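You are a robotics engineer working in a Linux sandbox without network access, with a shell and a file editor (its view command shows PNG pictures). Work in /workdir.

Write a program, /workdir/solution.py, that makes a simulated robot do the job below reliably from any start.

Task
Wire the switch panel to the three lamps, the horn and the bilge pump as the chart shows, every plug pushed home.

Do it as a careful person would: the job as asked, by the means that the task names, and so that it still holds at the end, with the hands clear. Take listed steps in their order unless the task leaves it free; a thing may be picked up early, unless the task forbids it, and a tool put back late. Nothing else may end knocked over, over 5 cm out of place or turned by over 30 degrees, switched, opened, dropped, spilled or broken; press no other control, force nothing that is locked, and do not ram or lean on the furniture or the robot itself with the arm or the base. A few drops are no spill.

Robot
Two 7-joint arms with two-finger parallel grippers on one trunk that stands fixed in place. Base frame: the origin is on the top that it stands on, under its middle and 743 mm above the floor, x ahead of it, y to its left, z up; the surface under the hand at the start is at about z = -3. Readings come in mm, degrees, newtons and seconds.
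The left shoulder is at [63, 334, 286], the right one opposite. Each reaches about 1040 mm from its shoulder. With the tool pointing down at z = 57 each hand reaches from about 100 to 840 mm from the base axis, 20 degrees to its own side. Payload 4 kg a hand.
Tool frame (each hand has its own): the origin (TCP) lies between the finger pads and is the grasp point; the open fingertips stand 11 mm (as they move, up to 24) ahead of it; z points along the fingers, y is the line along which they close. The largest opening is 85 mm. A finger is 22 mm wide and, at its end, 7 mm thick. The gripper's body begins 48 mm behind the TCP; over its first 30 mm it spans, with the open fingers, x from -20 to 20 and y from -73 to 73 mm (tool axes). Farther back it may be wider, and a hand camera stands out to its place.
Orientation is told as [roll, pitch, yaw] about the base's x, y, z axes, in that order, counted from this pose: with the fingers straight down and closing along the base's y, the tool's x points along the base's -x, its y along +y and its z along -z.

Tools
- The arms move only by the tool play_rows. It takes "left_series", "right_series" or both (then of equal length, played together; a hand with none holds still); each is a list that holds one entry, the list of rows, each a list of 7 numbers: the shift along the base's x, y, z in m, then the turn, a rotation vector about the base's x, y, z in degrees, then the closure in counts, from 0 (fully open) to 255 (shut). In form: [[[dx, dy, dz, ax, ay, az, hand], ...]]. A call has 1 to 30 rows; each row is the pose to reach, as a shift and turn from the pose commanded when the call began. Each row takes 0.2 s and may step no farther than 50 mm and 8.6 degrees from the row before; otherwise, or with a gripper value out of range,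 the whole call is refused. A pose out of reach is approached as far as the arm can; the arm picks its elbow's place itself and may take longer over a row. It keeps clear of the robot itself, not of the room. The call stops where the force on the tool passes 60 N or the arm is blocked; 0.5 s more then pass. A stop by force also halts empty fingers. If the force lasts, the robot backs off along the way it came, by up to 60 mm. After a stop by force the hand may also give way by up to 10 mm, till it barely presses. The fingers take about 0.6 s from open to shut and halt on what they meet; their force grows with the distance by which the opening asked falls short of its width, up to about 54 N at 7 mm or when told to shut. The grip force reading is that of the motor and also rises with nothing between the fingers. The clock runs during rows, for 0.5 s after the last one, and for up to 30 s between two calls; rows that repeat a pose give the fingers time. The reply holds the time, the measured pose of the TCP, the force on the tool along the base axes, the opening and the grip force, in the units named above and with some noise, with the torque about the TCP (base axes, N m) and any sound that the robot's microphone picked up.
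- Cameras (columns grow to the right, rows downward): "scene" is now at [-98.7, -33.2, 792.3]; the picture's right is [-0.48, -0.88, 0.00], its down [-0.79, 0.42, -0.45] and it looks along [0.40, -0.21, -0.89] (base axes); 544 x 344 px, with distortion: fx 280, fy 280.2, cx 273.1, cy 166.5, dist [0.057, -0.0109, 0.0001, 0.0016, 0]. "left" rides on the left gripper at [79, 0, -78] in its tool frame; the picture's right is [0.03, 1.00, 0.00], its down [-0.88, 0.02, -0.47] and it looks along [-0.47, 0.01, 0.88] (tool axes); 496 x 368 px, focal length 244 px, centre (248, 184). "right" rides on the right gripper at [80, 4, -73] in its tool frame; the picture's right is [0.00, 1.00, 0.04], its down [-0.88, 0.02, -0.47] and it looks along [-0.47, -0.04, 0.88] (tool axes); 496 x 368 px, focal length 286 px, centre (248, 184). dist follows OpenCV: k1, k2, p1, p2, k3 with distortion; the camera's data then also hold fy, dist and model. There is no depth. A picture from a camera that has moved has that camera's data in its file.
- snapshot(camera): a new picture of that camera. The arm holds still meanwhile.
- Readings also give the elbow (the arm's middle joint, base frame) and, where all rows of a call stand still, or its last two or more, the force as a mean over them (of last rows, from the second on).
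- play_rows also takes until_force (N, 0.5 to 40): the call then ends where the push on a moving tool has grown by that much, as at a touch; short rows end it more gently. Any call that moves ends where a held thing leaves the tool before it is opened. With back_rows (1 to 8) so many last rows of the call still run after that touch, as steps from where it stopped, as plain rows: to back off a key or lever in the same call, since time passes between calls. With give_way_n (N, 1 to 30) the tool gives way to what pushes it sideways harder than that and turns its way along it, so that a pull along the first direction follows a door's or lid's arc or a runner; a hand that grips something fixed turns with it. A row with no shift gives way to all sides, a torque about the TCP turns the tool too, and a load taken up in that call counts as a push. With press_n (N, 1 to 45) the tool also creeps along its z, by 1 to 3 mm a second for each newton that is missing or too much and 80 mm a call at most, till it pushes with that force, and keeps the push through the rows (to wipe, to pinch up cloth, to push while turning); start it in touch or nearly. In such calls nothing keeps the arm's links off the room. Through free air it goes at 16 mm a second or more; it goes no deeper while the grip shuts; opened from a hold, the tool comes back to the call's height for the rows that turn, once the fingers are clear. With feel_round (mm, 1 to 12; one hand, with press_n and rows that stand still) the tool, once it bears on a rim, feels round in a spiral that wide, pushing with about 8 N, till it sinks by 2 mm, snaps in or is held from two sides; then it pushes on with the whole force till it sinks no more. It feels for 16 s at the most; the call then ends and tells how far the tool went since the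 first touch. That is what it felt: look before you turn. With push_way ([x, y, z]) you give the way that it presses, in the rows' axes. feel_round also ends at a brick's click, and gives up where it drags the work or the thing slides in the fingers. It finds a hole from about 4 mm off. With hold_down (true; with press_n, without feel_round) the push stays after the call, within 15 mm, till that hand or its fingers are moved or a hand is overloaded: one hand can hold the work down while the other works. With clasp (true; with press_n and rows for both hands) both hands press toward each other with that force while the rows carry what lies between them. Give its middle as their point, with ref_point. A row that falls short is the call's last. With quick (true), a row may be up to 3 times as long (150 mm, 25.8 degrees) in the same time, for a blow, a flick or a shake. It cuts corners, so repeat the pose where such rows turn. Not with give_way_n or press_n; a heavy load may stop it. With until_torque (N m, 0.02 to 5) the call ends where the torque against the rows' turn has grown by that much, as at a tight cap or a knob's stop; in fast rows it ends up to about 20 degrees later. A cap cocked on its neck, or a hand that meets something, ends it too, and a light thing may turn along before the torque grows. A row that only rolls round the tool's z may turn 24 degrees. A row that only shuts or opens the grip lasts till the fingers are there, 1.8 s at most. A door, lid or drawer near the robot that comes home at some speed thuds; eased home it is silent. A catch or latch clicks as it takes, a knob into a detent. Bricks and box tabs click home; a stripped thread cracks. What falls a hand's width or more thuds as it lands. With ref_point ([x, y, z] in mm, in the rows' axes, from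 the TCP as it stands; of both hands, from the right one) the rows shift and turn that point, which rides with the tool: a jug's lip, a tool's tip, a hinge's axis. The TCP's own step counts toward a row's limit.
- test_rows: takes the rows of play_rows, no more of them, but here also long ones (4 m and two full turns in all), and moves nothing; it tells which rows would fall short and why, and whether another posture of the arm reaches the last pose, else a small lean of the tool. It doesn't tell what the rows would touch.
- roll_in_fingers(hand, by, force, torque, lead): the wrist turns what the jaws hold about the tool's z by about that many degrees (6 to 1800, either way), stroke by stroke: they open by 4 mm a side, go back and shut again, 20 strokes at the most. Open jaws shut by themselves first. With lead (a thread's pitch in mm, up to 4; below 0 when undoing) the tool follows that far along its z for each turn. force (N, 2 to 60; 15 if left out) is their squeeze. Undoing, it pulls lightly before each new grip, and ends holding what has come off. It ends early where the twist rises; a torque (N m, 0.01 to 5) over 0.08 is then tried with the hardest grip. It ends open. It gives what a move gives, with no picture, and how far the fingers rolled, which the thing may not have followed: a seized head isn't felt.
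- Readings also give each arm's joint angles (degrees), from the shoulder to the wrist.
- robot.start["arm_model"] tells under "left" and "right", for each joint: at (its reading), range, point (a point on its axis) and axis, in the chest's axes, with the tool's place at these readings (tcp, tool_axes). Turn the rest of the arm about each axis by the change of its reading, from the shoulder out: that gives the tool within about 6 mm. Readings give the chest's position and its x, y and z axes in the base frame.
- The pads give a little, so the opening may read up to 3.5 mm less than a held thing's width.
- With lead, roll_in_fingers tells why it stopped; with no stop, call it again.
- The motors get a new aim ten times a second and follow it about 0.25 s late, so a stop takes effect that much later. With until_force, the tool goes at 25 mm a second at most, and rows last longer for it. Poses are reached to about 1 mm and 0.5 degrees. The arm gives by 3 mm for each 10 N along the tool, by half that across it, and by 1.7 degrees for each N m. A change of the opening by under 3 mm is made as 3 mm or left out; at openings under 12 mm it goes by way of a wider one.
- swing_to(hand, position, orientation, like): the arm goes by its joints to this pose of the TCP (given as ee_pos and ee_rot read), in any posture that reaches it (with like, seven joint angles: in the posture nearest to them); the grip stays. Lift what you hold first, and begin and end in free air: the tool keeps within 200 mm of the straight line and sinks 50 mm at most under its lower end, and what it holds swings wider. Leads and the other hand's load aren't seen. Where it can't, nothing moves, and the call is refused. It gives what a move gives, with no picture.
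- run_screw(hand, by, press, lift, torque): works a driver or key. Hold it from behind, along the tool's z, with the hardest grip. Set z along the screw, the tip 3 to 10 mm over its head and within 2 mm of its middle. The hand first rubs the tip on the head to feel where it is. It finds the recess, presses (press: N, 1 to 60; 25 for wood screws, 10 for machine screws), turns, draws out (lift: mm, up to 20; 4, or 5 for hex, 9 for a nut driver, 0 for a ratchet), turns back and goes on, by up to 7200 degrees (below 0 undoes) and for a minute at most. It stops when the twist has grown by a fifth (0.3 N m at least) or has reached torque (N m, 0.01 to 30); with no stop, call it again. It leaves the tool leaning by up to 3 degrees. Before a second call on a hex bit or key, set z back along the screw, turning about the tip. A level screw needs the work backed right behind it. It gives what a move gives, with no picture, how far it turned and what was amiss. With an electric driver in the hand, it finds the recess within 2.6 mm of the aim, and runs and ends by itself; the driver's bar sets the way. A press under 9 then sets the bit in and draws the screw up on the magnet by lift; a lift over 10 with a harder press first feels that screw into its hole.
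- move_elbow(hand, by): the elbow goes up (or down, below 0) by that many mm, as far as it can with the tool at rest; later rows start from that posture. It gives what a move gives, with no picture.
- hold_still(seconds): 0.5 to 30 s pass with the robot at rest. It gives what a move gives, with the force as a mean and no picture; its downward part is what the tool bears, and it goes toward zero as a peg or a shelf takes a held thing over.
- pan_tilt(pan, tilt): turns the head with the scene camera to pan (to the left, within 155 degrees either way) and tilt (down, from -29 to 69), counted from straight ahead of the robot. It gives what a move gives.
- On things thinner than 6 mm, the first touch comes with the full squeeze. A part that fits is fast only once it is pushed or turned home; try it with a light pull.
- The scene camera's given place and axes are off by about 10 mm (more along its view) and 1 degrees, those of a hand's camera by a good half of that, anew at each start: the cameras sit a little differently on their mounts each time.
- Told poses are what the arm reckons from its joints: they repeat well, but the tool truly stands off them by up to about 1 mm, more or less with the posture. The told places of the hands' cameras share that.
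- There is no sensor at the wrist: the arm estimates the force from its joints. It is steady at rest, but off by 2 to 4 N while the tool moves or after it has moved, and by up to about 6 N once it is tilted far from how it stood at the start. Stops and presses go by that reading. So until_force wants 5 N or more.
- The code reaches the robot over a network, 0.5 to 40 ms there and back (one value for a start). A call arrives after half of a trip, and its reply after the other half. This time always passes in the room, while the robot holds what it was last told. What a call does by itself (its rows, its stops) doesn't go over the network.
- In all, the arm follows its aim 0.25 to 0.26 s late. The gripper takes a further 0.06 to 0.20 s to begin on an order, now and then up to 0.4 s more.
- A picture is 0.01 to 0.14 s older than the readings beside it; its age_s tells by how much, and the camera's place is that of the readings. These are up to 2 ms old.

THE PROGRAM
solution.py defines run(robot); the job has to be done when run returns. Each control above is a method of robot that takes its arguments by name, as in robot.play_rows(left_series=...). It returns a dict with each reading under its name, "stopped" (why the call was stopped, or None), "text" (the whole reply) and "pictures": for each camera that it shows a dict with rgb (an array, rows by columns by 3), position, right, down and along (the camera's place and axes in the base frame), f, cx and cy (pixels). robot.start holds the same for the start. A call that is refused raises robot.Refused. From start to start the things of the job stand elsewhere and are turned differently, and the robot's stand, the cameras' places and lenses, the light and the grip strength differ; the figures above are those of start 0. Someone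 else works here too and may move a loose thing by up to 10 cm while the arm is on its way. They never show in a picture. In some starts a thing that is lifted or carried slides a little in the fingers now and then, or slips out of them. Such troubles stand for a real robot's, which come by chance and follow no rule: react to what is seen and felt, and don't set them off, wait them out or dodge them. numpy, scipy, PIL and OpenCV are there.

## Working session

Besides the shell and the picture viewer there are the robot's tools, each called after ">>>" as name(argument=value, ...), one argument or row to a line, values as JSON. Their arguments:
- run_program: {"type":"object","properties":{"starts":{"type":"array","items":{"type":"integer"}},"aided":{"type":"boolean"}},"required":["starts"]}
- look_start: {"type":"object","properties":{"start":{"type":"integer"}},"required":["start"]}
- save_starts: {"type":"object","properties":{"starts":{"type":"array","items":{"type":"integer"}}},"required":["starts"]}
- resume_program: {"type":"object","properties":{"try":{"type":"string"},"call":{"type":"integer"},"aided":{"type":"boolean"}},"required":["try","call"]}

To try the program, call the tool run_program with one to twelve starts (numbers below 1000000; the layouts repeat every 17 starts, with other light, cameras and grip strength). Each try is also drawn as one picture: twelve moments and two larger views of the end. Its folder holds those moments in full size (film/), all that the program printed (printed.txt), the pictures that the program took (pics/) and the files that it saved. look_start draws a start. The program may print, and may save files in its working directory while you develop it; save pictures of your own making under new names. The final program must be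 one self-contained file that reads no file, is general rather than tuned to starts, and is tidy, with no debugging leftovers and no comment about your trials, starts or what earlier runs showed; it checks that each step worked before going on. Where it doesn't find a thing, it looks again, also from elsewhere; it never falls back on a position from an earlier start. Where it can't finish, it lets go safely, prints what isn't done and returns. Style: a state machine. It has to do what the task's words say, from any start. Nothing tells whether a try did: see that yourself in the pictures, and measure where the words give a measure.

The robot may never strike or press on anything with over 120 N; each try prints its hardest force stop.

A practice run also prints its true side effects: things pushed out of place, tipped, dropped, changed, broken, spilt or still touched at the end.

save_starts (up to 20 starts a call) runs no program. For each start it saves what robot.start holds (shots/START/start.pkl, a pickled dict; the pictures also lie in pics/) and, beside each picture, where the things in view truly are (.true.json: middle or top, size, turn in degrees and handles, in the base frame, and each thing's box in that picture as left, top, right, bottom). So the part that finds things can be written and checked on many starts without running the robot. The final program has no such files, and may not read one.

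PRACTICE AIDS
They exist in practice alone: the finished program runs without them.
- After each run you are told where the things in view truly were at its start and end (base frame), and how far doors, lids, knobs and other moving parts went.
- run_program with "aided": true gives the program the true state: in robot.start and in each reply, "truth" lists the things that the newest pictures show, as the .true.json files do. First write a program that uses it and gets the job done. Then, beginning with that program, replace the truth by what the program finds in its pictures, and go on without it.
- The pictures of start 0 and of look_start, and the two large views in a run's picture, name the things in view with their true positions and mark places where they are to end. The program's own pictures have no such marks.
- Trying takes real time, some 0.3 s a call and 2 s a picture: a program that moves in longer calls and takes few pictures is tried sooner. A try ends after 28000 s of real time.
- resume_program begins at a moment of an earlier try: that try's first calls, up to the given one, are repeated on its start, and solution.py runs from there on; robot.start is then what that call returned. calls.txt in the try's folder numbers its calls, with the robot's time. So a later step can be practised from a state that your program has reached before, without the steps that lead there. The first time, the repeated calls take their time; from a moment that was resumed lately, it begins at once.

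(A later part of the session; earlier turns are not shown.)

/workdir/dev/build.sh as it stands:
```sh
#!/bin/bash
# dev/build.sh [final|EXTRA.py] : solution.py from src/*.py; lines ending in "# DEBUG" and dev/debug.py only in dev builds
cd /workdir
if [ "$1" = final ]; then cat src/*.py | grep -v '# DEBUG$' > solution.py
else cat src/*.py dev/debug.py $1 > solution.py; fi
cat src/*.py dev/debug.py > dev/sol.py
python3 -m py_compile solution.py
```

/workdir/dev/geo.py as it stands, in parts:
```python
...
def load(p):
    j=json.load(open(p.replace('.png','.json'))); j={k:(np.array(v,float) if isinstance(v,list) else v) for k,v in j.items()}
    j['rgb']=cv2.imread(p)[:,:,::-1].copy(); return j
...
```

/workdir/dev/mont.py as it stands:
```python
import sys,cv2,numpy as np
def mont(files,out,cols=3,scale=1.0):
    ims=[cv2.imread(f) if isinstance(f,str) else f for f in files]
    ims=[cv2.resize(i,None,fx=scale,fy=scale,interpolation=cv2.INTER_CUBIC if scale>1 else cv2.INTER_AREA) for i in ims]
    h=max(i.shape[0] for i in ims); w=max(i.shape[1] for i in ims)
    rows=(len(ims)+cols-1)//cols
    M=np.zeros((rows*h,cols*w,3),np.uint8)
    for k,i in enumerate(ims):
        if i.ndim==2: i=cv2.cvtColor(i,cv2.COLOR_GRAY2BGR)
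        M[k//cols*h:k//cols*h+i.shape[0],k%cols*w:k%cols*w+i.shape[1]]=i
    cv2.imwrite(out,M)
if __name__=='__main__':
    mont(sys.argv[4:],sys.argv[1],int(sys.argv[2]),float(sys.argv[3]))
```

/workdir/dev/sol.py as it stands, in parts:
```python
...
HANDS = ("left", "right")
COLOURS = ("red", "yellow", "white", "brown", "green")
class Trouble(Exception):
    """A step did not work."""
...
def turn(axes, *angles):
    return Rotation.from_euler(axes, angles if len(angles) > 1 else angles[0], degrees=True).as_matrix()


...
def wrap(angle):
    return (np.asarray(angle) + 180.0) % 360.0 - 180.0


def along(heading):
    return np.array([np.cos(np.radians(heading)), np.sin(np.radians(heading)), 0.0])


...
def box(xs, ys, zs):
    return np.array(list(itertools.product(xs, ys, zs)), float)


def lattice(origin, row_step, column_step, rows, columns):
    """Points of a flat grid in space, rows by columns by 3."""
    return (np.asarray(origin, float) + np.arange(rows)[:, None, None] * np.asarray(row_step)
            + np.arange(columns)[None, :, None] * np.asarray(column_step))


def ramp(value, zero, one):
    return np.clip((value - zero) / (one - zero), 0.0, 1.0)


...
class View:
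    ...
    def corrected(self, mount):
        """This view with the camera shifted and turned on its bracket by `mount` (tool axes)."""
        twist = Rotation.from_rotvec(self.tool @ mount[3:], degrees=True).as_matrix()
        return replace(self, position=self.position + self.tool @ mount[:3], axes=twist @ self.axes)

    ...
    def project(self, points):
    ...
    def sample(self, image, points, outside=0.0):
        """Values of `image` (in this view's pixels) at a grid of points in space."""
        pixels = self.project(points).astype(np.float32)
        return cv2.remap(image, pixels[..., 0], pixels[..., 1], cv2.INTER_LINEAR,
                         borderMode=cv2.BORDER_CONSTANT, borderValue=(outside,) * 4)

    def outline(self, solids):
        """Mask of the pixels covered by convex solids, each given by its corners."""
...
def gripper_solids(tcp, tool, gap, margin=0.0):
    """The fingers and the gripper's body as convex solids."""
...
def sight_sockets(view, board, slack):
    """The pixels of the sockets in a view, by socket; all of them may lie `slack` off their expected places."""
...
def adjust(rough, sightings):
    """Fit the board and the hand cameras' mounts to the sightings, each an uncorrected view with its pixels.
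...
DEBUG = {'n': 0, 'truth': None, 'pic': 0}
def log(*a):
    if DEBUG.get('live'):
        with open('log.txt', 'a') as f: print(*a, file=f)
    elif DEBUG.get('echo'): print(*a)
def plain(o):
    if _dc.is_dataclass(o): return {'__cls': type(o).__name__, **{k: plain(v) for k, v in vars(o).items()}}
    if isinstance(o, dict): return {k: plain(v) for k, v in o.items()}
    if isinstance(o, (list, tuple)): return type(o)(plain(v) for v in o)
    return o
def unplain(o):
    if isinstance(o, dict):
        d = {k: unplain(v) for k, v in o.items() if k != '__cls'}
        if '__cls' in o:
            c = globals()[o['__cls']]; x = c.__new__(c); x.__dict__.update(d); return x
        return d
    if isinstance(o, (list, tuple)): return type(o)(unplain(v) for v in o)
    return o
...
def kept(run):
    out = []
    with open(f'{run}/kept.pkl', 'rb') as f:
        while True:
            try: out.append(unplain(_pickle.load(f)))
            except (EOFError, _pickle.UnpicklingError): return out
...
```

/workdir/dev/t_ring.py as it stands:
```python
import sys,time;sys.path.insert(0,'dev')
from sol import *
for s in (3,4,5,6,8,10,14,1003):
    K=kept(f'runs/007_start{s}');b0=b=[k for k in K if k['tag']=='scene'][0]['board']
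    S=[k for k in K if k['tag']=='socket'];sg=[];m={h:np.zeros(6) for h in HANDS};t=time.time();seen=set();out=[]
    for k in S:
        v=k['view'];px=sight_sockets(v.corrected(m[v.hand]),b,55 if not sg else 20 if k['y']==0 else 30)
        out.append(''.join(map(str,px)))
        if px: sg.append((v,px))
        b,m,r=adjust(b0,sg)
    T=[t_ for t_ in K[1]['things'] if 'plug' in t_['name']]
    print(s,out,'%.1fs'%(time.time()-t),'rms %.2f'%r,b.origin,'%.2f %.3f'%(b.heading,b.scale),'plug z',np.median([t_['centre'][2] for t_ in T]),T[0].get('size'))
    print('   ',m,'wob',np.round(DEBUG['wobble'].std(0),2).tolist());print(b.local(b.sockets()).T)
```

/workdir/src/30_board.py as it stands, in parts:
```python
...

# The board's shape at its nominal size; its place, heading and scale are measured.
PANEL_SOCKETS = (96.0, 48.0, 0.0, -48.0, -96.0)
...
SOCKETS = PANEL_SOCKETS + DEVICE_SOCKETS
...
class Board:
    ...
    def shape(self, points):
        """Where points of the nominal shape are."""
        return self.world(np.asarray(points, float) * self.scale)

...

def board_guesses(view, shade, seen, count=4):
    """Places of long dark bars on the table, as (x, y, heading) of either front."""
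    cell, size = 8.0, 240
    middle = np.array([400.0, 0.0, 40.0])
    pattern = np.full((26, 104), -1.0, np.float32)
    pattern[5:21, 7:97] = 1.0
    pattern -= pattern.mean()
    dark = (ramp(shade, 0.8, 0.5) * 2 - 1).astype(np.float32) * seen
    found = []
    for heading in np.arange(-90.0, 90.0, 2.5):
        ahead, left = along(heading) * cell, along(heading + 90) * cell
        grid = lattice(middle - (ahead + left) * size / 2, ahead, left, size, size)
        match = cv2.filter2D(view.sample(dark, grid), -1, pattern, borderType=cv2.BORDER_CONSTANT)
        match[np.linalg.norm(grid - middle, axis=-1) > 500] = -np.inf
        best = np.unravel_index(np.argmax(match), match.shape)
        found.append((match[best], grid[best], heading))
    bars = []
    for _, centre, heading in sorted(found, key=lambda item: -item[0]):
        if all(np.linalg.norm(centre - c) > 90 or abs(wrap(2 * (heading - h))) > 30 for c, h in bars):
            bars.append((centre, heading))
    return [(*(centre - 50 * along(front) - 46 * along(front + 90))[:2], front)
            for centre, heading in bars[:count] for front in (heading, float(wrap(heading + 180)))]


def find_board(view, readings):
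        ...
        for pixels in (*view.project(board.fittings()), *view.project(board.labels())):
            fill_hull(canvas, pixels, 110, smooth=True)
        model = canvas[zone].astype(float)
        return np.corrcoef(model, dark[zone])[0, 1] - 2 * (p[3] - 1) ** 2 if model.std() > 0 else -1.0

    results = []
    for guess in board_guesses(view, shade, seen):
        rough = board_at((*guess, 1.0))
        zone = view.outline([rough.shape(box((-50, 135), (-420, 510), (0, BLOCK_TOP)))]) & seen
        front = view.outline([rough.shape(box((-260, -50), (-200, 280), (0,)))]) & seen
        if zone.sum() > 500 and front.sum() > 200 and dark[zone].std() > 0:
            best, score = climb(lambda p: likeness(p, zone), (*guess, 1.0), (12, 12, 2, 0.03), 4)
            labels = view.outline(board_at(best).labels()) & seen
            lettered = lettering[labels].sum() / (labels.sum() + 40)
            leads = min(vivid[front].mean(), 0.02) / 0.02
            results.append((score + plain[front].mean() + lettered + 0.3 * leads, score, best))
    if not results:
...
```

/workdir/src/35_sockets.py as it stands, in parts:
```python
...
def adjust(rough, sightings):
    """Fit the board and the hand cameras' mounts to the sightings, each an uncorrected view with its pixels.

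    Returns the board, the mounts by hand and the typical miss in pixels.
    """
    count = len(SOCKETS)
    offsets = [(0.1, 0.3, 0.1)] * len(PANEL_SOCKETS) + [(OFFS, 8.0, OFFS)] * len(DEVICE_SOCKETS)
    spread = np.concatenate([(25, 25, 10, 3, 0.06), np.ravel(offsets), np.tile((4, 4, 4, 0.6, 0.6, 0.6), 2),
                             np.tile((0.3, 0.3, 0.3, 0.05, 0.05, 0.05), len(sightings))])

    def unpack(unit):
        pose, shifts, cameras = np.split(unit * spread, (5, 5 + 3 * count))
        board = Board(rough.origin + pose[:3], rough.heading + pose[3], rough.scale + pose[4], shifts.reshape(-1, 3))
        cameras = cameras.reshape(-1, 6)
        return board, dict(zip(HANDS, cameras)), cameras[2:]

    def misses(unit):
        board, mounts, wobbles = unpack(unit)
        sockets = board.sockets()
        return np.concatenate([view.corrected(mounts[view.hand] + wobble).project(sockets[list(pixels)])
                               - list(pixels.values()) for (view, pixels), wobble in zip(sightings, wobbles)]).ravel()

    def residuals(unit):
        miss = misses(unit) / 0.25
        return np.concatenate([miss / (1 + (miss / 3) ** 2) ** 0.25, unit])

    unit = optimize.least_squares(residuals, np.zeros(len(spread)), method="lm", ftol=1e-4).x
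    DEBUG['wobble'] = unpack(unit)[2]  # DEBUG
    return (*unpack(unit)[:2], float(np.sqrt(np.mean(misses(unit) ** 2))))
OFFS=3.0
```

```bash
cd /workdir && sed -i "s/b0=b=\[k for k in K if k\['tag'\]=='scene'\]\[0\]\['board'\]/b=[k for k in K if k['tag']=='scene'][0]['board'];b0=b=Board(b.origin,b.heading,b.scale)/" dev/t_ring.py && python3 dev/t_ring.py
```

```text
3 ['01234', '1234', '0123', '0123', '1234', '012348', '0567', '01234', '12347', '0123', '01237', '02348', '0123478', '489'] 4.4s rms 0.04 [403.5 -86.8 -10. ] 2.76 1.030 plug z 0.0 [16.0, 16.0, 51.0]
    {'left': array([-5.7,  3.3,  1.9,  0.3,  0. , -0. ]), 'right': array([  5.7,   3.9, -14.8,  -0.4,   0. ,   0.4])} wob [0.08, 0.11, 0.07, 0.01, 0.01, 0.01]
[[   0.    -0.     0.    -0.     0.     0.8   -0.1    0.    -0.     0.4]
 [  99.    49.5   -0.   -49.5  -99.   375.5  284.9  195.  -194.9 -290.1]
 [  39.1   39.1   39.1   39.1   39.1   38.2   39.1   39.    39.2   38.8]]
4 ['01234', '1234', '0123', '01237', '1234', '012348', '567', '489'] 1.5s rms 0.06 [488.  -12.3  -8.5] -75.47 0.979 plug z 0.0 [15.0, 15.0, 48.0]
    {'left': array([ 2.6,  1.1, -9.5, -0.1, -0.6,  0.3]), 'right': array([0., 0., 0., 0., 0., 0.])} wob [0.13, 0.1, 0.08, 0.01, 0.01, 0.01]
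[[  -0.     0.    -0.     0.    -0.    -0.1   -0.    -0.1   -0.4   -0.1]
 [  93.9   47.     0.   -46.9  -94.   374.5  284.7  194.8 -194.9 -289.8]
 [  37.2   37.2   37.2   37.2   37.2   37.2   37.2   37.3   37.6   37.6]]
5 ['01234', '01234', '01234', '01237', '12348', '0123478', '567', '01234', '01234', '0123', '01247', '12348', '0123478', '3489'] 5.2s rms 0.06 [427.6 -31.4 -10.6] 14.78 0.995 plug z -1.0 [15.0, 15.0, 49.0]
    {'left': array([ 1.9,  0.1, -0.6, -0.1, -0.8,  0.4]), 'right': array([ 5.1, -3.8, -6.4, -0. , -0.3, -0.3])} wob [0.21, 0.1, 0.14, 0.02, 0.02, 0.02]
[[   0.    -0.    -0.     0.     0.     0.3    0.2    0.5   -0.2   -0.2]
 [  95.5   47.8    0.   -47.8  -95.5  375.7  285.6  195.5 -195.3 -290.3]
 [  37.8   37.8   37.8   37.8   37.8   37.7   38.    37.6   37.8   37.7]]
6 ['01234', '1234', '0123', '01247', '1234', '0123478', '56', '01234', '12347', '0123', '012347', '12348', '0123478', '23489'] 5.7s rms 0.07 [ 375.1 -187.7  -10. ] -11.47 1.037 plug z 0.0 [16.0, 16.0, 51.0]
    {'left': array([ 0.7,  2.4, -1.2, -0.2,  0.4, -0.1]), 'right': array([ 2.9, -1.7,  5.6,  0.5, -0.2, -0.3])} wob [0.06, 0.07, 0.09, 0.01, 0.01, 0.01]
[[   0.     0.    -0.     0.     0.     0.7   -0.3    0.     0.1    0.9]
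 [  99.7   49.8   -0.   -49.8  -99.7  375.8  285.2  195.1 -195.  -290.6]
 [  39.4   39.4   39.4   39.4   39.4   38.4   39.4   39.3   39.4   38.7]]
8 ['012348', '01234', '0123', '01237', '123489', '0123478', '0567', '01234', '1234', '01238', '01237', '123489', '012348', '489'] 4.4s rms 0.05 [405.6  11.7  -3.3] -4.58 1.003 plug z 6.0 [15.0, 15.0, 50.0]
    {'left': array([ 7.2,  3. , -7. ,  0.8,  0.1, -0.3]), 'right': array([10.4, -4.3, -8.4, -0.1,  0.2,  0.1])} wob [0.09, 0.14, 0.09, 0.02, 0.01, 0.01]
[[   0.    -0.    -0.    -0.     0.     0.4   -0.     0.1    0.2    0.3]
 [  96.3   48.1    0.   -48.1  -96.3  374.7  284.7  194.7 -194.8 -289.7]
 [  38.1   38.1   38.1   38.1   38.1   37.8   38.1   38.    38.    38.1]]
10 ['01234', '1234', '0123', '01237', '012348', '01234', '567', '01234', '12347', '0123', '0123', '0123489', '012348', '89'] 5.5s rms 0.05 [415.1 -77.6  -4.1] -2.88 1.017 plug z 5.0 [16.0, 16.0, 51.0]
    {'left': array([-2.6,  1.2,  6.7,  0.1, -0.3, -0.1]), 'right': array([-1.3,  3.4,  2.3, -0.2,  0.4,  0.4])} wob [0.14, 0.1, 0.16, 0.01, 0.01, 0.01]
[[  -0.     0.     0.     0.    -0.     0.5   -0.2    0.5    0.7    0.8]
 [  97.7   48.9    0.   -48.9  -97.7  375.1  284.9  195.  -195.2 -290.2]
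 [  38.7   38.7   38.6   38.6   38.7   37.7   38.4   38.3   38.2   38.1]]
14 ['01234', '1234', '0123', '01234', '012348', '012348', '567', '489'] 1.5s rms 0.05 [444.3 -52.4  -9.2] -84.20 1.036 plug z 1.0 [16.0, 16.0, 51.0]
    {'left': array([ 6.1, -1.5, -8. , -0.3,  0. , -0. ]), 'right': array([0., 0., 0., 0., 0., 0.])} wob [0.14, 0.08, 0.04, 0.01, 0.01, 0.01]
[[  -0.     0.    -0.     0.     0.     0.9   -0.    -0.6    0.1    0.4]
 [  99.6   49.8   -0.   -49.8  -99.6  376.4  285.3  195.5 -195.  -290.1]
 [  39.4   39.4   39.4   39.4   39.4   37.8   38.9   39.5   39.4   39.2]]
1003 ['012347', '12347', '01238', '0123467', '12348', '012347', '567', '01234', '01234', '012389', '012347', '123489', '12348', '489'] 4.7s rms 0.07 [ 412.7 -136.1   -3.8] 0.38 0.983 plug z 5.0 [15.0, 15.0, 48.0]
    {'left': array([-0.8, -5. , -4.1, -0.4, -0.4,  0.7]), 'right': array([ 4.3, -6.7,  1.6,  0.7, -0.3, -0.3])} wob [0.21, 0.23, 0.17, 0.02, 0.02, 0.01]
[[   0.    -0.    -0.    -0.     0.    -0.    -0.    -0.1   -0.1   -0.2]
 [  94.3   47.2    0.   -47.1  -94.4  375.6  285.4  195.3 -195.4 -290.3]
 [  37.3   37.4   37.4   37.3   37.3   37.3   37.4   37.5   37.5   37.7]]
```

```bash
cd /workdir && python3 - <<'E'
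p='src/30_board.py';s=open(p).read()
a=s.index("# The board's shape at its");b=s.index("def board_guesses")
s=s[:a]+'''# The board's nominal shape; its place, its heading and the size of its blocks are measured.
PANEL_SOCKETS = (96.0, 48.0, 0.0, -48.0, -96.0)
DEVICE_SOCKETS = (375.0, 285.0, 195.0, -195.0, -290.0)
BLOCKS = [(0.0, 122.0)] + [(y, 32.0) for y in DEVICE_SOCKETS]
BLOCK_DEPTH, BLOCK_TOP, SOCKET_HEIGHT, RING_RADIUS = 104.0, 56.5, 36.4, 3.3
PLANK = ((-11.0, 115.0), (-350.0, 438.0), (0.0, 11.0))


@dataclass
class Board:
    origin: np.ndarray
    heading: float
    scale: float = 1.0
    offsets: np.ndarray = field(default_factory=lambda: np.zeros((len(PANEL_SOCKETS + DEVICE_SOCKETS), 3)))

    def world(self, points):
        return self.origin + np.asarray(points, float) @ turn("z", self.heading).T

    def local(self, points):
        return (np.asarray(points, float) - self.origin) @ turn("z", self.heading)

    def part(self, corners, y):
        """Where a part of nominal size is when it stands at `y` along the board."""
        return self.world(corners * self.scale + (0, y, 0))

    def socket_ys(self):
        return np.append(self.scale * np.array(PANEL_SOCKETS), DEVICE_SOCKETS)

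    def sockets(self):
        return self.world([(0, y, self.scale * SOCKET_HEIGHT) for y in self.socket_ys()] + self.offsets)

    def blocks(self):
        return np.array([self.part(box((0, BLOCK_DEPTH), (-half, half), (PLANK[2][1], BLOCK_TOP)), y)
                         for y, half in BLOCKS])

    def labels(self):
        return np.array([self.part(box((9, 18), (-19, 19), (BLOCK_TOP,)), y) for y in self.socket_ys()])

    def fittings(self):
        return np.array([self.part(box((42, 96), (-25, 25), (BLOCK_TOP, 112)), y) for y in DEVICE_SOCKETS])

    def plank(self, margin=0.0):
        return self.world(box(*[(low - margin, high + margin) for low, high in PLANK[:2]], PLANK[2]))


'''+s[b:]
s=s.replace("rough.shape(","rough.world(")
open(p,'w').write(s)
p='src/35_sockets.py';s=open(p).read()
s=s.replace("OFFS=3.0\n","").replace("(OFFS, 8.0, OFFS)","(0.7, 2.0, 0.7)").replace("(4, 4, 4, 0.6, 0.6, 0.6)","(6, 6, 9, 0.6, 0.6, 0.6)").replace("    count = len(SOCKETS)\n","").replace("5 + 3 * count","5 + rough.offsets.size")
open(p,'w').write(s)
E
dev/build.sh; python3 dev/t_ring.py | grep -v "^ \[" | cut -c1-250 | sed 's/\[.0123.*\] \([0-9.]*s\)/\1/'; cat dev/t_board.py; python3 dev/t_board.py | cut -c1-150
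```

```text
3 3.1s rms 0.04 [403.5 -86.8  -8.3] 2.77 1.031 plug z 0.0 [16.0, 16.0, 51.0]
    {'left': array([-5.6,  3.3,  1.7,  0.3,  0. , -0. ]), 'right': array([  5.8,   3.9, -15. ,  -0.4,   0. ,   0.3])} wob [0.08, 0.1, 0.07, 0.01, 0.01, 0.01]
[[   0.    -0.     0.    -0.     0.     0.    -0.    -0.    -0.     0. ]
4 1.3s rms 0.06 [487.9 -12.3  -6.8] -75.47 0.979 plug z 0.0 [15.0, 15.0, 48.0]
    {'left': array([ 2.5,  0.9, -9.6, -0.1, -0.6,  0.3]), 'right': array([0., 0., 0., 0., 0., 0.])} wob [0.13, 0.1, 0.09, 0.01, 0.01, 0.01]
[[  -0.     0.    -0.     0.    -0.    -0.    -0.    -0.1   -0.2    0.1]
5 4.6s rms 0.06 [427.6 -31.4  -9. ] 14.75 0.995 plug z -1.0 [15.0, 15.0, 49.0]
    {'left': array([ 1.9,  0.1, -0.8, -0.1, -0.8,  0.4]), 'right': array([ 5.1, -3.7, -6.6, -0. , -0.2, -0.3])} wob [0.22, 0.1, 0.14, 0.02, 0.02, 0.02]
[[  -0.    -0.    -0.     0.     0.     0.     0.1    0.2   -0.2   -0.1]
6 4.4s rms 0.06 [ 375.1 -187.6   -8.4] -11.44 1.039 plug z 0.0 [16.0, 16.0, 51.0]
    {'left': array([ 0.7,  2.4, -1.3, -0.3,  0.4, -0.1]), 'right': array([ 2.9, -1.7,  5.5,  0.5, -0.1, -0.3])} wob [0.06, 0.08, 0.05, 0.01, 0.01, 0.01]
[[   0.     0.    -0.    -0.     0.     0.    -0.    -0.     0.1    0.2]
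8 3.8s rms 0.05 [405.5  11.7  -1.6] -4.58 1.004 plug z 6.0 [15.0, 15.0, 50.0]
    {'left': array([ 7.3,  3.1, -7.2,  0.8,  0.1, -0.3]), 'right': array([10.5, -4.2, -8.7, -0.1,  0.2,  0.2])} wob [0.09, 0.14, 0.09, 0.02, 0.01, 0.01]
[[   0.     0.    -0.    -0.    -0.     0.    -0.     0.     0.     0.2]
10 4.4s rms 0.06 [415.1 -77.5  -2.7] -2.86 1.023 plug z 5.0 [16.0, 16.0, 51.0]
    {'left': array([-2.2,  1.2,  6. ,  0.1, -0.3, -0.1]), 'right': array([-0.9,  3.3,  1.5, -0.2,  0.4,  0.3])} wob [0.13, 0.1, 0.18, 0.01, 0.01, 0.01]
[[   0.     0.     0.    -0.    -0.    -0.2   -0.2    0.1    0.     0.2]
14 1.4s rms 0.05 [444.4 -52.2  -7.5] -84.17 1.039 plug z 1.0 [16.0, 16.0, 51.0]
    {'left': array([ 6.3, -1.5, -8.4, -0.3,  0. , -0.1]), 'right': array([0., 0., 0., 0., 0., 0.])} wob [0.14, 0.05, 0.04, 0.01, 0.01, 0.01]
[[   0.     0.    -0.     0.    -0.    -0.1   -0.1   -0.1   -0.     0. ]
1003 4.3s rms 0.07 [ 412.7 -136.2   -2.2] 0.40 0.982 plug z 5.0 [15.0, 15.0, 48.0]
    {'left': array([-0.9, -5.2, -4. , -0.4, -0.4,  0.6]), 'right': array([ 4.3, -6.9,  1.7,  0.7, -0.3, -0.3])} wob [0.21, 0.22, 0.17, 0.02, 0.02, 0.01]
[[   0.    -0.    -0.    -0.     0.    -0.    -0.    -0.1   -0.1   -0. ]
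from sol import *
import pickle,os,time
from mont import mont
ims=[]
for s in sorted(os.listdir('shots'),key=lambda s:(int(s)%17,int(s))):
    d=pickle.load(open(f'shots/{s}/start.pkl','rb'));v=View.of(d['pictures']['scene']);t=time.time()
    b=find_board(v,d);im=v.rgb[:,:,::-1].copy()
    im[v.outline(robot_solids(d))]//=2
    if b:
        S=b.sockets()
        print(s,int(s)%17,b.origin.round()[:2],round(b.heading,1),round(b.scale,3),np.array(DEBUG['board']).tolist(),round(time.time()-t,1),S[[5,9],:2].round().tolist())
        for p in v.project(b.blocks()):cv2.polylines(im,[cv2.convexHull(p.round().astype('i4'))],1,(0,255,255))
    else:print(s,'none',DEBUG)
    ims.append(im)
mont(ims,'view/a.png',6,.6)
0 0 [ 407. -145.] 1.0 1.0 [[2.54, 0.78], [2.54, 0.74], [2.03, 0.57]] 1.5 [[401.0, 230.0], [412.0, -435.0]]
17 0 [ 414. -116.] -1.5 1.0 [[2.7, 0.86], [2.56, 0.81], [1.92, 0.57]] 1.2 [[423.0, 259.0], [406.0, -406.0]]
34 0 [ 432. -151.] -0.5 0.992 [[2.65, 0.81], [2.48, 0.78], [2.19, 0.55]] 1.4 [[435.0, 224.0], [429.0, -441.0]]
51 0 [ 438. -134.] -0.8 0.97 [[2.58, 0.83], [2.58, 0.82], [1.94, 0.54]] 1.3 [[443.0, 241.0], [435.0, -424.0]]
1003 0 [ 428. -123.] 0.8 0.97 [[2.61, 0.81], [2.61, 0.8], [1.98, 0.6]] 1.3 [[423.0, 252.0], [432.0, -413.0]]
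1 1 [448.  29.] -0.8 1.045 [[2.65, 0.84], [2.5, 0.85], [2.42, 0.83]] 1.2 [[452.0, 404.0], [444.0, -261.0]]
18 1 [448.  42.] 0.8 1.049 [[2.61, 0.85], [2.45, 0.84], [2.44, 0.85]] 1.4 [[443.0, 417.0], [452.0, -248.0]]
2 2 [477. -37.] -84.2 1.037 [[2.39, 0.85], [1.32, 0.57], [1.1, 0.74]] 1.2 [[851.0, 1.0], [189.0, -66.0]]
19 2 [502. -48.] -83.5 1.034 [[2.46, 0.88], [2.42, 0.89], [1.42, 0.79]] 1.1 [[875.0, -5.0], [214.0, -81.0]]
36 2 [470. -40.] -83.2 1.019 [[2.25, 0.83], [1.58, 0.66], [1.44, 0.7]] 1.1 [[843.0, 5.0], [182.0, -74.0]]
257 2 [468. -41.] -83.5 1.049 [[2.29, 0.82], [1.49, 0.66], [1.31, 0.72]] 1.2 [[841.0, 2.0], [180.0, -74.0]]
20011 2 [487. -38.] -83.0 1.034 [[2.32, 0.77], [1.55, 0.76], [1.49, 0.69]] 1.4 [[859.0, 8.0], [199.0, -73.0]]
123456 2 [494. -29.] -82.8 1.053 [[2.22, 0.79], [1.61, 0.7], [1.48, 0.7]] 1.5 [[866.0, 18.0], [207.0, -66.0]]
3 3 [409. -85.] 2.8 1.041 [[2.56, 0.77], [2.38, 0.78], [2.17, 0.78]] 1.4 [[391.0, 290.0], [423.0, -374.0]]
4 4 [503. -14.] -75.8 1.0 [[2.3, 0.84], [1.84, 0.78], [1.34, 0.62]] 1.4 [[866.0, 78.0], [222.0, -86.0]]
5 5 [417. -14.] 13.8 0.97 [[2.55, 0.79], [1.65, 0.54], [1.56, 0.54]] 1.3 [[327.0, 350.0], [486.0, -296.0]]
99999 5 [445. -20.] 15.0 1.041 [[2.52, 0.78], [2.46, 0.8], [1.69, 0.6]] 1.2 [[348.0, 342.0], [520.0, -300.0]]
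900002 5 [404. -21.] 14.0 0.962 [[2.56, 0.78], [1.68, 0.58], [1.66, 0.57]] 1.2 [[313.0, 343.0], [474.0, -302.0]]
6 6 [ 384. -174.] -12.0 1.034 [[2.51, 0.8], [2.48, 0.82], [1.85, 0.63]] 1.3 [[462.0, 193.0], [323.0, -458.0]]
5004 6 [ 379. -194.] -12.0 1.041 [[2.62, 0.8], [2.59, 0.84], [2.2, 0.72]] 1.4 [[457.0, 172.0], [319.0, -478.0]]
7 7 [459. -42.] -10.5 0.959 [[2.56, 0.84], [2.5, 0.82], [1.7, 0.32]] 1.3 [[527.0, 327.0], [406.0, -327.0]]
8 8 [403.  16.] -4.0 0.985 [[2.55, 0.78], [2.53, 0.75], [1.61, 0.52]] 1.2 [[430.0, 390.0], [383.0, -273.0]]
9 9 [435. -14.] 2.0 1.113 [[2.47, 0.84], [2.45, 0.82], [2.35, 0.83]] 1.4 [[422.0, 361.0], [445.0, -304.0]]
10 10 [422. -93.] -3.2 1.022 [[2.5, 0.77], [2.49, 0.8], [2.21, 0.68]] 1.3 [[443.0, 281.0], [406.0, -383.0]]
11 11 [447.  17.] -3.2 1.015 [[2.56, 0.81], [2.48, 0.79], [2.37, 0.76]] 1.2 [[469.0, 391.0], [431.0, -273.0]]
12 12 [454. -18.] -1.5 1.015 [[2.53, 0.77], [2.44, 0.75], [1.62, 0.64]] 1.2 [[464.0, 357.0], [446.0, -308.0]]
555555 12 [449. -13.] -1.8 1.0 [[2.63, 0.8], [2.58, 0.77], [2.43, 0.69]] 1.3 [[461.0, 361.0], [441.0, -303.0]]
13 13 [ 423. -116.] 3.2 0.981 [[2.61, 0.82], [2.53, 0.81], [2.01, 0.68]] 1.2 [[402.0, 258.0], [440.0, -406.0]]
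14 14 [430. -73.] -83.8 1.045 [[2.33, 0.77], [1.93, 0.52], [1.56, 0.71]] 1.1 [[802.0, -32.0], [141.0, -105.0]]
15 15 [440.  51.] 0.2 0.993 [[2.38, 0.81], [2.31, 0.76], [1.62, 0.57]] 1.4 [[438.0, 426.0], [441.0, -239.0]]
100 15 [446.  42.] 2.0 1.022 [[2.57, 0.83], [2.45, 0.82], [2.44, 0.83]] 1.3 [[433.0, 417.0], [456.0, -248.0]]
16 16 [389. -53.] -9.8 1.0 [[2.6, 0.83], [2.55, 0.82], [1.57, 0.51]] 1.3 [[452.0, 316.0], [340.0, -339.0]]
777001 16 [384. -64.] -9.2 0.955 [[2.42, 0.74], [1.94, 0.48], [1.49, 0.59]] 1.4 [[444.0, 306.0], [337.0, -350.0]]
```

```bash
cd /workdir && cat > src/40_chart.py <<'E'


# ---------------------------------------------------------------------------- the chart

# Colours as logarithms of (red / green, blue / green) under neutral light.
TINTS = {"red": (1.3, 0.0), "yellow": (0.2, -1.4), "white": (0.0, 0.0), "brown": (0.55, -0.5), "green": (-1.1, -0.7)}


def tint_of(rgb):
    return np.log((rgb[..., ::2] + 0.02) / (rgb[..., 1:2] + 0.02))


def word_shape(patch):
    """The bright lettering of a patch, cropped to its extent, as a vector of unit length."""
    ink = ramp(patch, *np.percentile(patch, (25, 97)) + (0, 1e-3)).astype(np.float32)
    rows, columns = np.nonzero(ink > 0.5)
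    if len(rows) < 20:
        raise Trouble("a label cannot be read")
    (top, bottom), (left, right) = np.percentile(rows, (2, 98)), np.percentile(columns, (1, 99))
    grid = np.meshgrid(np.linspace(top, bottom, 12), np.linspace(left, right, 64), indexing="ij")
    shape = ndimage.gaussian_filter(ndimage.map_coordinates(ink, grid, order=1), 1.0).ravel()
    return (shape - shape.mean()) / (shape.std() * np.sqrt(shape.size) + 1e-6)


def read_chart(view, board):
    """For each lead's colour, the shape of the circuit's name that the chart joins to it."""
    down = np.array([-np.cos(np.radians(55)), 0.0, -np.sin(np.radians(55))])
    sheet = view.sample(view.rgb, board.world(lattice((210, 380, 145) - 170 * down, down, (0, -1, 0), 340, 520)))
    paper = np.percentile(sheet[110:230, 250:420].reshape(-1, 3), 70, axis=0)
    sheet = sheet / paper
    grey = sheet.mean(axis=-1)
    solid = ndimage.binary_opening(ndimage.binary_fill_holes(sheet.max(axis=-1) < 0.62), np.ones((3, 3)))
    solid = ndimage.binary_opening(solid, np.ones((15, 15)))
    parts, count = ndimage.label(solid)
    plates = []
    for number in range(1, count + 1):
        middle, (width, height), angle = cv2.minAreaRect(np.argwhere(parts == number)[:, ::-1].astype(np.float32))
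        if width < height:
            width, height, angle = height, width, angle - 90
        lettered = np.mean(grey[parts == number] > 0.6) > 0.06
        if 50 < width < 100 and 1.7 < width / height < 2.9 and lettered:
            plates.append((np.array(middle), width * along(wrap(2 * angle) / 2)[:2], height))
    if len(plates) != len(COLOURS):
        raise Trouble("the chart's rows are not all in view")
    upright = plates[-1][0] - plates[0][0]
    upright /= np.linalg.norm(upright)

    def patch(image, plate, rights, downs):
        middle, width, height = plate
        pixels = (middle + rights[None, :, None] * width + downs[:, None, None] * height * upright).astype(np.float32)
        return cv2.remap(image, pixels[..., 0], pixels[..., 1], cv2.INTER_LINEAR)

    names = [word_shape(patch(grey, plate, np.linspace(-0.46, 0.46, 140), np.linspace(-0.38, 0.38, 50)))
             for plate in plates]
    tints = [tint_of(np.median(patch(sheet, plate, np.linspace(0.6, 0.9, 20), np.zeros(1)), axis=(0, 1)))
             for plate in plates]
    misfit = np.linalg.norm(np.array([TINTS[colour] for colour in COLOURS])[:, None] - tints, axis=-1)
    rows = optimize.linear_sum_assignment(misfit)[1]
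    DEBUG['tints'] = np.array(tints)  # DEBUG
    return {colour: names[row] for colour, row in zip(COLOURS, rows)}


def read_labels(views, board):
    """The shape of the name over each socket, from the view that shows it best."""
    names = []
    for index, y in enumerate(board.socket_ys()):
        half = 23.0 if index < len(PANEL_SOCKETS) else 29.0
        grid = board.part(lattice((24, half, BLOCK_TOP), (-0.33, 0, 0), (0, -0.33, 0), 63, int(6 * half)), y)
        patches = []
        for view in views:
            grey = view.rgb.mean(axis=-1, dtype=np.float32)
            grey[view.outline(gripper_solids(view.tcp, view.tool, view.gap, 1.0)[1:])] = np.nan
            patch = view.sample(grey, grid, np.nan)
            if np.isfinite(patch).all():
                patches.append((np.linalg.norm(view.position - grid[0, 0]), patch))
        if not patches:
            raise Trouble("a socket's label is hidden")
        names.append(word_shape(min(patches, key=lambda item: item[0])[1]))
        DEBUG.setdefault('labels', []).append(min(patches, key=lambda item: item[0])[1])  # DEBUG
    return np.array(names)


def wiring_from(chart, labels):
    """For each lead's colour, its socket on the panel and its socket on a device."""
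    likeness = np.array([chart[colour] for colour in COLOURS]) @ labels.T
    count = len(PANEL_SOCKETS)
    panel, device = (optimize.linear_sum_assignment(-part)[1] for part in np.split(likeness, [count], axis=1))
    DEBUG['likeness'] = likeness  # DEBUG
    return {colour: (int(a), int(b) + count) for colour, a, b in zip(COLOURS, panel, device)}
E
dev/build.sh; cat > dev/data7.py <<'E'
# calibrated version of the 007 dataset -> view/data7.pkl
import sys,pickle;sys.path.insert(0,'dev')
from sol import *
D={}
for s in (3,4,5,6,8,10,14,1003):
    K=kept(f'runs/007_start{s}');b=[k for k in K if k['tag']=='scene'][0]['board'];b0=b=Board(b.origin,b.heading,1.0)
    sg=[];m={h:np.zeros(6) for h in HANDS}
    for k in K:
        if k['tag']!='socket':continue
        v=k['view'];px=sight_sockets(v.corrected(m[v.hand]),b,55 if not sg else 22)
        if px: sg.append((v,px))
        b,m,r=adjust(b0,sg)
    for k in K:
        if 'view' in k and k['view'].hand: k['view']=k['view'].corrected(m[k['view'].hand])
    D[s]=(b,K);print(s,r)
pickle.dump(plain(D),open('view/data7.pkl','wb'))
E
python3 dev/data7.py; cat > dev/t_chart.py <<'E'
import sys,pickle;sys.path.insert(0,'dev')
from sol import *
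from mont import mont
np.set_printoptions(precision=2)
D=unplain(pickle.load(open('view/data7.pkl','rb')))
for s,(b,K) in D.items():
    try:
        c=read_chart([k for k in K if k['tag']=='chart'][0]['view'],b)
        l=read_labels([k['view'] for k in K if k['tag'] in('socket','over')],b)
        print(s,wiring_from(c,l),DEBUG['tints'].round(2).tolist());L=DEBUG['likeness'];print(np.sort(L,axis=0)[-2:])
    except Trouble as e:print(s,e)
mont([np.clip(x,0,255).astype('u1') for x in DEBUG['labels']],'view/a.png',10,1)
E
python3 dev/t_chart.py
```

```text
3 0.04121694350569098
4 0.058021345073067866
5 0.061705410021551284
6 0.06414300148056538
8 0.052984786963703484
10 0.06413205582618231
14 0.046477136203140625
1003 0.0682972266633609
3 {'red': (0, 5), 'yellow': (1, 6), 'white': (2, 7), 'brown': (3, 8), 'green': (4, 9)} [[0.11, -0.02], [0.01, -0.04], [-0.01, 0.0], [0.07, -0.02], [-0.09, -0.03]]
[[ 0.44  0.42  0.34  0.4  -0.    0.38  0.43  0.19  0.38  0.28]
 [ 0.97  0.97  0.94  0.96  0.97  0.9   0.96  0.7   0.77  0.44]]
4 the chart's rows are not all in view
5 {'red': (3, 8), 'yellow': (1, 6), 'white': (4, 9), 'brown': (2, 7), 'green': (0, 5)} [[-0.06, -0.02], [-0.02, -0.03], [-0.02, 0.0], [-0.02, 0.01], [-0.03, 0.01]]
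[[0.44 0.43 0.29 0.34 0.01 0.37 0.43 0.2  0.36 0.15]
 [0.98 0.96 0.85 0.98 0.97 0.93 0.96 0.72 0.98 0.37]]
6 {'red': (0, 5), 'yellow': (1, 6), 'white': (2, 7), 'brown': (3, 8), 'green': (4, 9)} [[0.02, -0.01], [0.0, -0.04], [-0.01, -0.0], [-0.0, -0.01], [-0.04, -0.02]]
[[ 0.44  0.45  0.31  0.33 -0.01  0.39  0.41  0.18  0.37 -0.01]
 [ 0.97  0.97  0.9   0.95  0.97  0.94  0.96  0.83  0.96  0.96]]
8 {'red': (0, 5), 'yellow': (1, 6), 'white': (3, 8), 'brown': (2, 7), 'green': (4, 9)} [[-0.01, 0.01], [-0.02, -0.04], [-0.02, 0.0], [-0.01, -0.0], [-0.05, -0.01]]
[[ 0.42  0.42  0.24  0.3  -0.    0.41  0.37  0.21  0.31 -0.1 ]
 [ 0.98  0.95  0.89  0.94  0.98  0.92  0.94  0.84  0.94  0.92]]
10 {'red': (0, 5), 'yellow': (1, 6), 'white': (3, 8), 'brown': (2, 7), 'green': (4, 9)} [[0.01, 0.0], [-0.01, -0.01], [-0.01, 0.0], [0.0, 0.0], [-0.01, 0.0]]
[[ 0.35  0.36  0.27  0.32 -0.03  0.4   0.44  0.12  0.36 -0.02]
 [ 0.91  0.98  0.94  0.96  0.98  0.95  0.95  0.76  0.94  0.99]]
14 {'red': (0, 5), 'yellow': (1, 6), 'white': (2, 7), 'brown': (3, 8), 'green': (4, 9)} [[-0.04, 0.01], [-0.05, -0.02], [-0.05, 0.01], [-0.03, 0.0], [-0.09, -0.03]]
[[ 0.41  0.4   0.29  0.36 -0.04  0.39  0.43  0.25  0.39 -0.01]
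 [ 0.97  0.98  0.96  0.97  0.97  0.97  0.93  0.91  0.96  0.96]]
1003 {'red': (0, 5), 'yellow': (1, 6), 'white': (2, 7), 'brown': (3, 8), 'green': (4, 9)} [[0.02, 0.01], [-0.01, -0.01], [-0.01, 0.01], [0.01, 0.01], [-0.04, 0.02]]
[[ 0.45  0.41  0.26  0.31  0.    0.39  0.45  0.21  0.32 -0.02]
 [ 0.97  0.95  0.9   0.96  0.97  0.92  0.95  0.65  0.95  0.97]]
```

View /workdir/view/a.png

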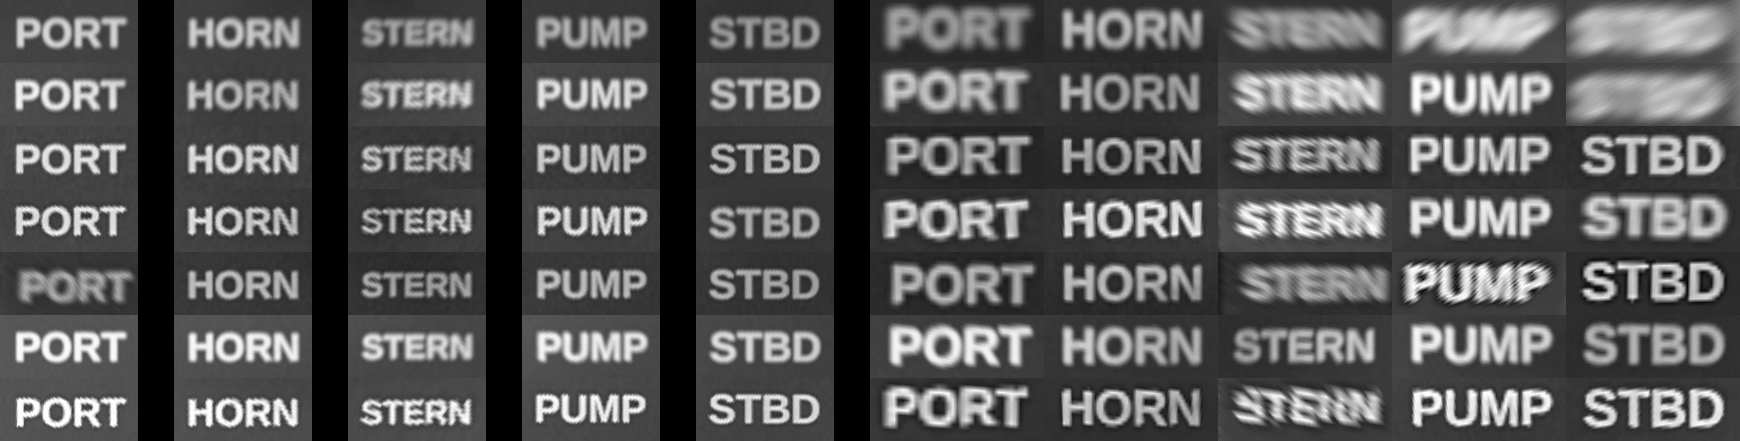

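```bash
cd /workdir && python3 - <<'E'
p='src/40_chart.py';s=open(p).read()
s=s.replace("""    tints = [tint_of(np.median(patch(sheet, plate, np.linspace(0.6, 0.9, 20), np.zeros(1)), axis=(0, 1)))
             for plate in plates]
""","""    strips = [patch(sheet, plate, np.linspace(0.6, 0.9, 20), np.linspace(-0.4, 0.4, 25)) for plate in plates]
    tints = [max(tint_of(np.median(strip, axis=1)), key=np.linalg.norm) for strip in strips]
""")
s=s.replace("""                patches.append((np.linalg.norm(view.position - grid[0, 0]), patch))""","""                spans = view.project(grid[(1, 0), (0, 1)]) - view.project(grid[0, 0])
                patches.append((-np.linalg.svd(spans, compute_uv=False)[-1], patch))""")
s=s.replace("    parts, count = ndimage.label(solid)\n","    parts, count = ndimage.label(solid)\n    DEBUG.setdefault('sheet', []).extend([np.clip(sheet[..., ::-1] * 200, 0, 255).astype('u1'), (solid * 150 + 100 * (sheet.max(axis=-1) < 0.62)).astype('u1')])  # DEBUG\n")
open(p,'w').write(s)
E
dev/build.sh; sed -i "s/^mont.*/mont(DEBUG['sheet'],'view\/a.png',4,.7)/;s/print(np.sort(L,axis=0)\[-2:\])/print(L.max(0))/" dev/t_chart.py; python3 dev/t_chart.py
```

```text
3 {'red': (0, 5), 'yellow': (1, 6), 'white': (2, 7), 'brown': (3, 8), 'green': (4, 9)} [[1.07, -0.05], [0.14, -1.29], [-0.03, 0.02], [0.38, -0.24], [-0.77, -0.44]]
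[0.97 0.97 0.9  0.91 0.92 0.9  0.96 0.86 0.95 0.92]
4 the chart's rows are not all in view
5 {'red': (0, 5), 'yellow': (1, 6), 'white': (2, 7), 'brown': (3, 8), 'green': (4, 9)} [[1.03, -0.26], [0.1, -1.59], [-0.04, 0.02], [0.36, -0.35], [-0.89, -0.43]]
[0.98 0.96 0.85 0.98 0.97 0.93 0.96 0.72 0.98 0.37]
6 {'red': (0, 5), 'yellow': (1, 6), 'white': (2, 7), 'brown': (3, 8), 'green': (4, 9)} [[1.04, -0.27], [0.11, -1.54], [-0.02, 0.02], [0.41, -0.37], [-0.87, -0.43]]
[0.97 0.97 0.92 0.96 0.97 0.94 0.96 0.83 0.96 0.96]
8 {'red': (0, 5), 'yellow': (1, 6), 'white': (2, 7), 'brown': (3, 8), 'green': (4, 9)} [[0.89, -0.06], [0.09, -0.96], [-0.05, 0.01], [0.36, -0.24], [-0.67, -0.41]]
[0.98 0.95 0.89 0.94 0.98 0.92 0.94 0.84 0.94 0.92]
10 {'red': (0, 5), 'yellow': (1, 6), 'white': (2, 7), 'brown': (3, 8), 'green': (4, 9)} [[0.97, 0.14], [0.15, -1.01], [-0.02, 0.02], [0.39, -0.19], [-0.75, -0.51]]
[0.92 0.98 0.93 0.97 0.98 0.95 0.95 0.76 0.95 0.99]
14 {'red': (0, 5), 'yellow': (1, 6), 'white': (2, 7), 'brown': (3, 8), 'green': (4, 9)} [[0.95, -0.12], [0.02, -1.23], [-0.1, 0.03], [0.4, -0.31], [-0.75, -0.44]]
[0.97 0.98 0.96 0.97 0.97 0.97 0.93 0.91 0.96 0.96]
1003 {'red': (0, 5), 'yellow': (1, 6), 'white': (2, 7), 'brown': (3, 8), 'green': (4, 9)} [[0.92, -0.21], [0.08, -1.19], [-0.02, -0.04], [0.34, -0.3], [-0.79, -0.38]]
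[0.97 0.95 0.9  0.96 0.98 0.92 0.95 0.74 0.95 0.97]
```

View /workdir/view/a.png

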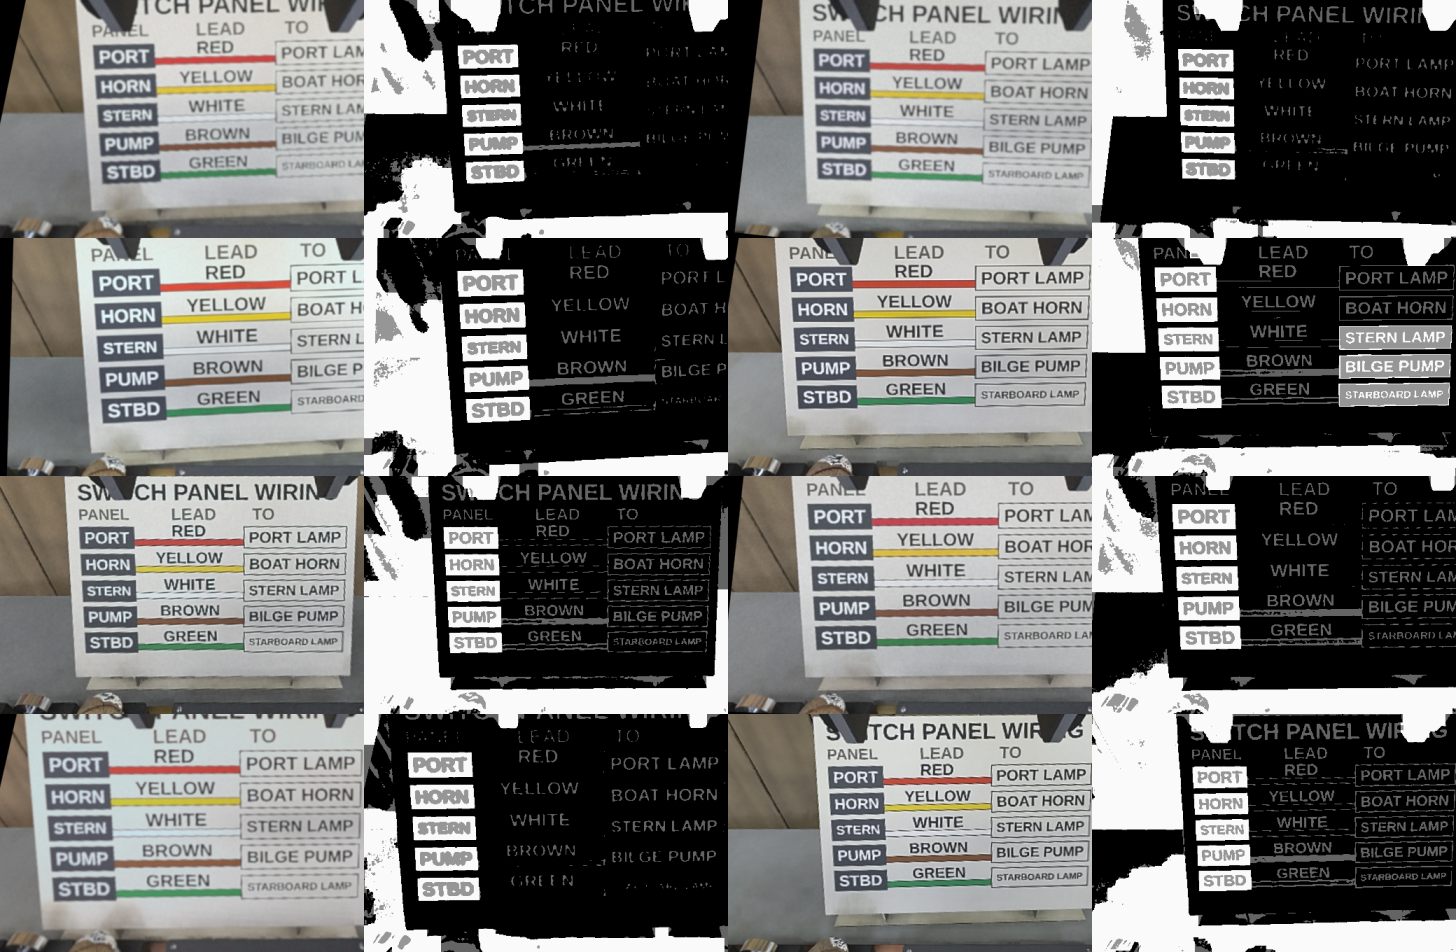

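```bash
cd /workdir && python3 - <<'E'
p='src/40_chart.py';s=open(p).read()
a=s.index("def read_chart");b=s.index("    upright = plates[-1]")
s=s[:a]+'''def dark_plates(sheet, level):
    """The chart's dark name plates from the top down, each as its middle, its width vector and its height."""
    grey = sheet.max(axis=-1)
    parts, count = ndimage.label(ndimage.binary_opening(ndimage.binary_fill_holes(grey < level), np.ones((15, 15))))
    plates = []
    for number in range(1, count + 1):
        middle, (width, height), angle = cv2.minAreaRect(np.argwhere(parts == number)[:, ::-1].astype(np.float32))
        if width < height:
            width, height, angle = height, width, angle - 90
        ground, letters = np.percentile(grey[parts == number], (30, 92))
        if 50 < width < 105 and 1.7 < width / height < 2.9 and ground < 0.6 and letters > ground + 0.2:
            plates.append((np.array(middle), width * along(wrap(2 * angle) / 2)[:2], height))
    column = np.median([middle[0] for middle, _, _ in plates] or [0])
    return [plate for plate in plates if abs(plate[0][0] - column) < 35]


def read_chart(view, board):
    """For each lead's colour, the shape of the circuit's name that the chart joins to it."""
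    down = turn("y", -CHART_LEAN) @ (-1, 0, 0)
    corner = CHART_NAMES - 180 * down + (0, 200, 0)
    sheet = view.sample(view.rgb, board.world(lattice(corner, down, (0, -1, 0), 360, 520)))
    sheet = sheet / (np.percentile(sheet[120:240, 250:420].reshape(-1, 3), 70, axis=0) + 1)
    readings = (dark_plates(sheet, level) for level in (0.62, 0.68, 0.56, 0.74, 0.5))
    plates = next((plates for plates in readings if len(plates) == len(COLOURS)), None)
    if plates is None:
        raise Trouble("the chart's rows are not all in view")
'''+s[b:]
s=s.replace('''TINTS = {"red": (1.3, 0.0), "yellow": (0.2, -1.4), "white": (0.0, 0.0), "brown": (0.55, -0.5), "green": (-1.1, -0.7)}
''','''TINTS = {"red": (1.0, -0.1), "yellow": (0.1, -1.3), "white": (0.0, 0.0), "brown": (0.4, -0.3), "green": (-0.8, -0.45)}
CHART_NAMES, CHART_LEAN = np.array([210.0, 180.0, 145.0]), 55.0
''')
open(p,'w').write(s)
E
dev/build.sh; sed -i "/^mont/d" dev/t_chart.py; python3 dev/t_chart.py | cut -c1-90
cat > dev/t_close.py <<'E'
import sys,pickle;sys.path.insert(0,'dev')
from sol import *
from mont import mont
D=unplain(pickle.load(open('view/data7.pkl','rb')))
ims=[]
for s,(b,K) in D.items():
    C=[k for k in K if k['tag']=='close']
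    for col in COLOURS:
        c=[k for k in C if col in k['plug']['name']]
        if not c: ims.append(np.zeros((10,10,3),'u1'));continue
        k=c[0];v=k['view'];t=k['plug'];h=t['yaw']+90;c=np.array([*t['centre'][:2],b.origin[2]+7.7*b.scale])
        px=v.project(c).astype(int);x0,y0=max(px[0]-50,0),max(px[1]-65,0)
        im=cv2.resize(v.rgb[y0:y0+130,x0:x0+100,::-1],None,fx=2,fy=2,interpolation=cv2.INTER_CUBIC)
        for p in v.project(c+box((-14,14),(-7.7,7.7),(7.7,))*b.scale@turn('z',h).T):cv2.circle(im,tuple(((p-(x0,y0)+.5)*2).astype(int)),1,(255,0,0),-1)
        ims.append(im)
mont(ims,'view/a.png',10,1)
print(t)
E
python3 dev/t_close.py
```

```text
{'name': 'green plug', 'centre': [373.0, -19.0, 5.0], 'size': [15.0, 15.0, 48.0], 'yaw': -81.0, 'tilt': 90, 'foot_top_z': [-3.0, 12.0]}Traceback (most recent call last):
  File "/workdir/dev/t_chart.py", line 8, in <module>
    c=read_chart([k for k in K if k['tag']=='chart'][0]['view'],b)
  File "/workdir/dev/sol.py", line 668, in read_chart
    names = [word_shape(patch(grey, plate, np.linspace(-0.46, 0.46, 140), np.linspace(-0.38, 0.38, 50)))
                              ^^^^
NameError: name 'grey' is not defined
```

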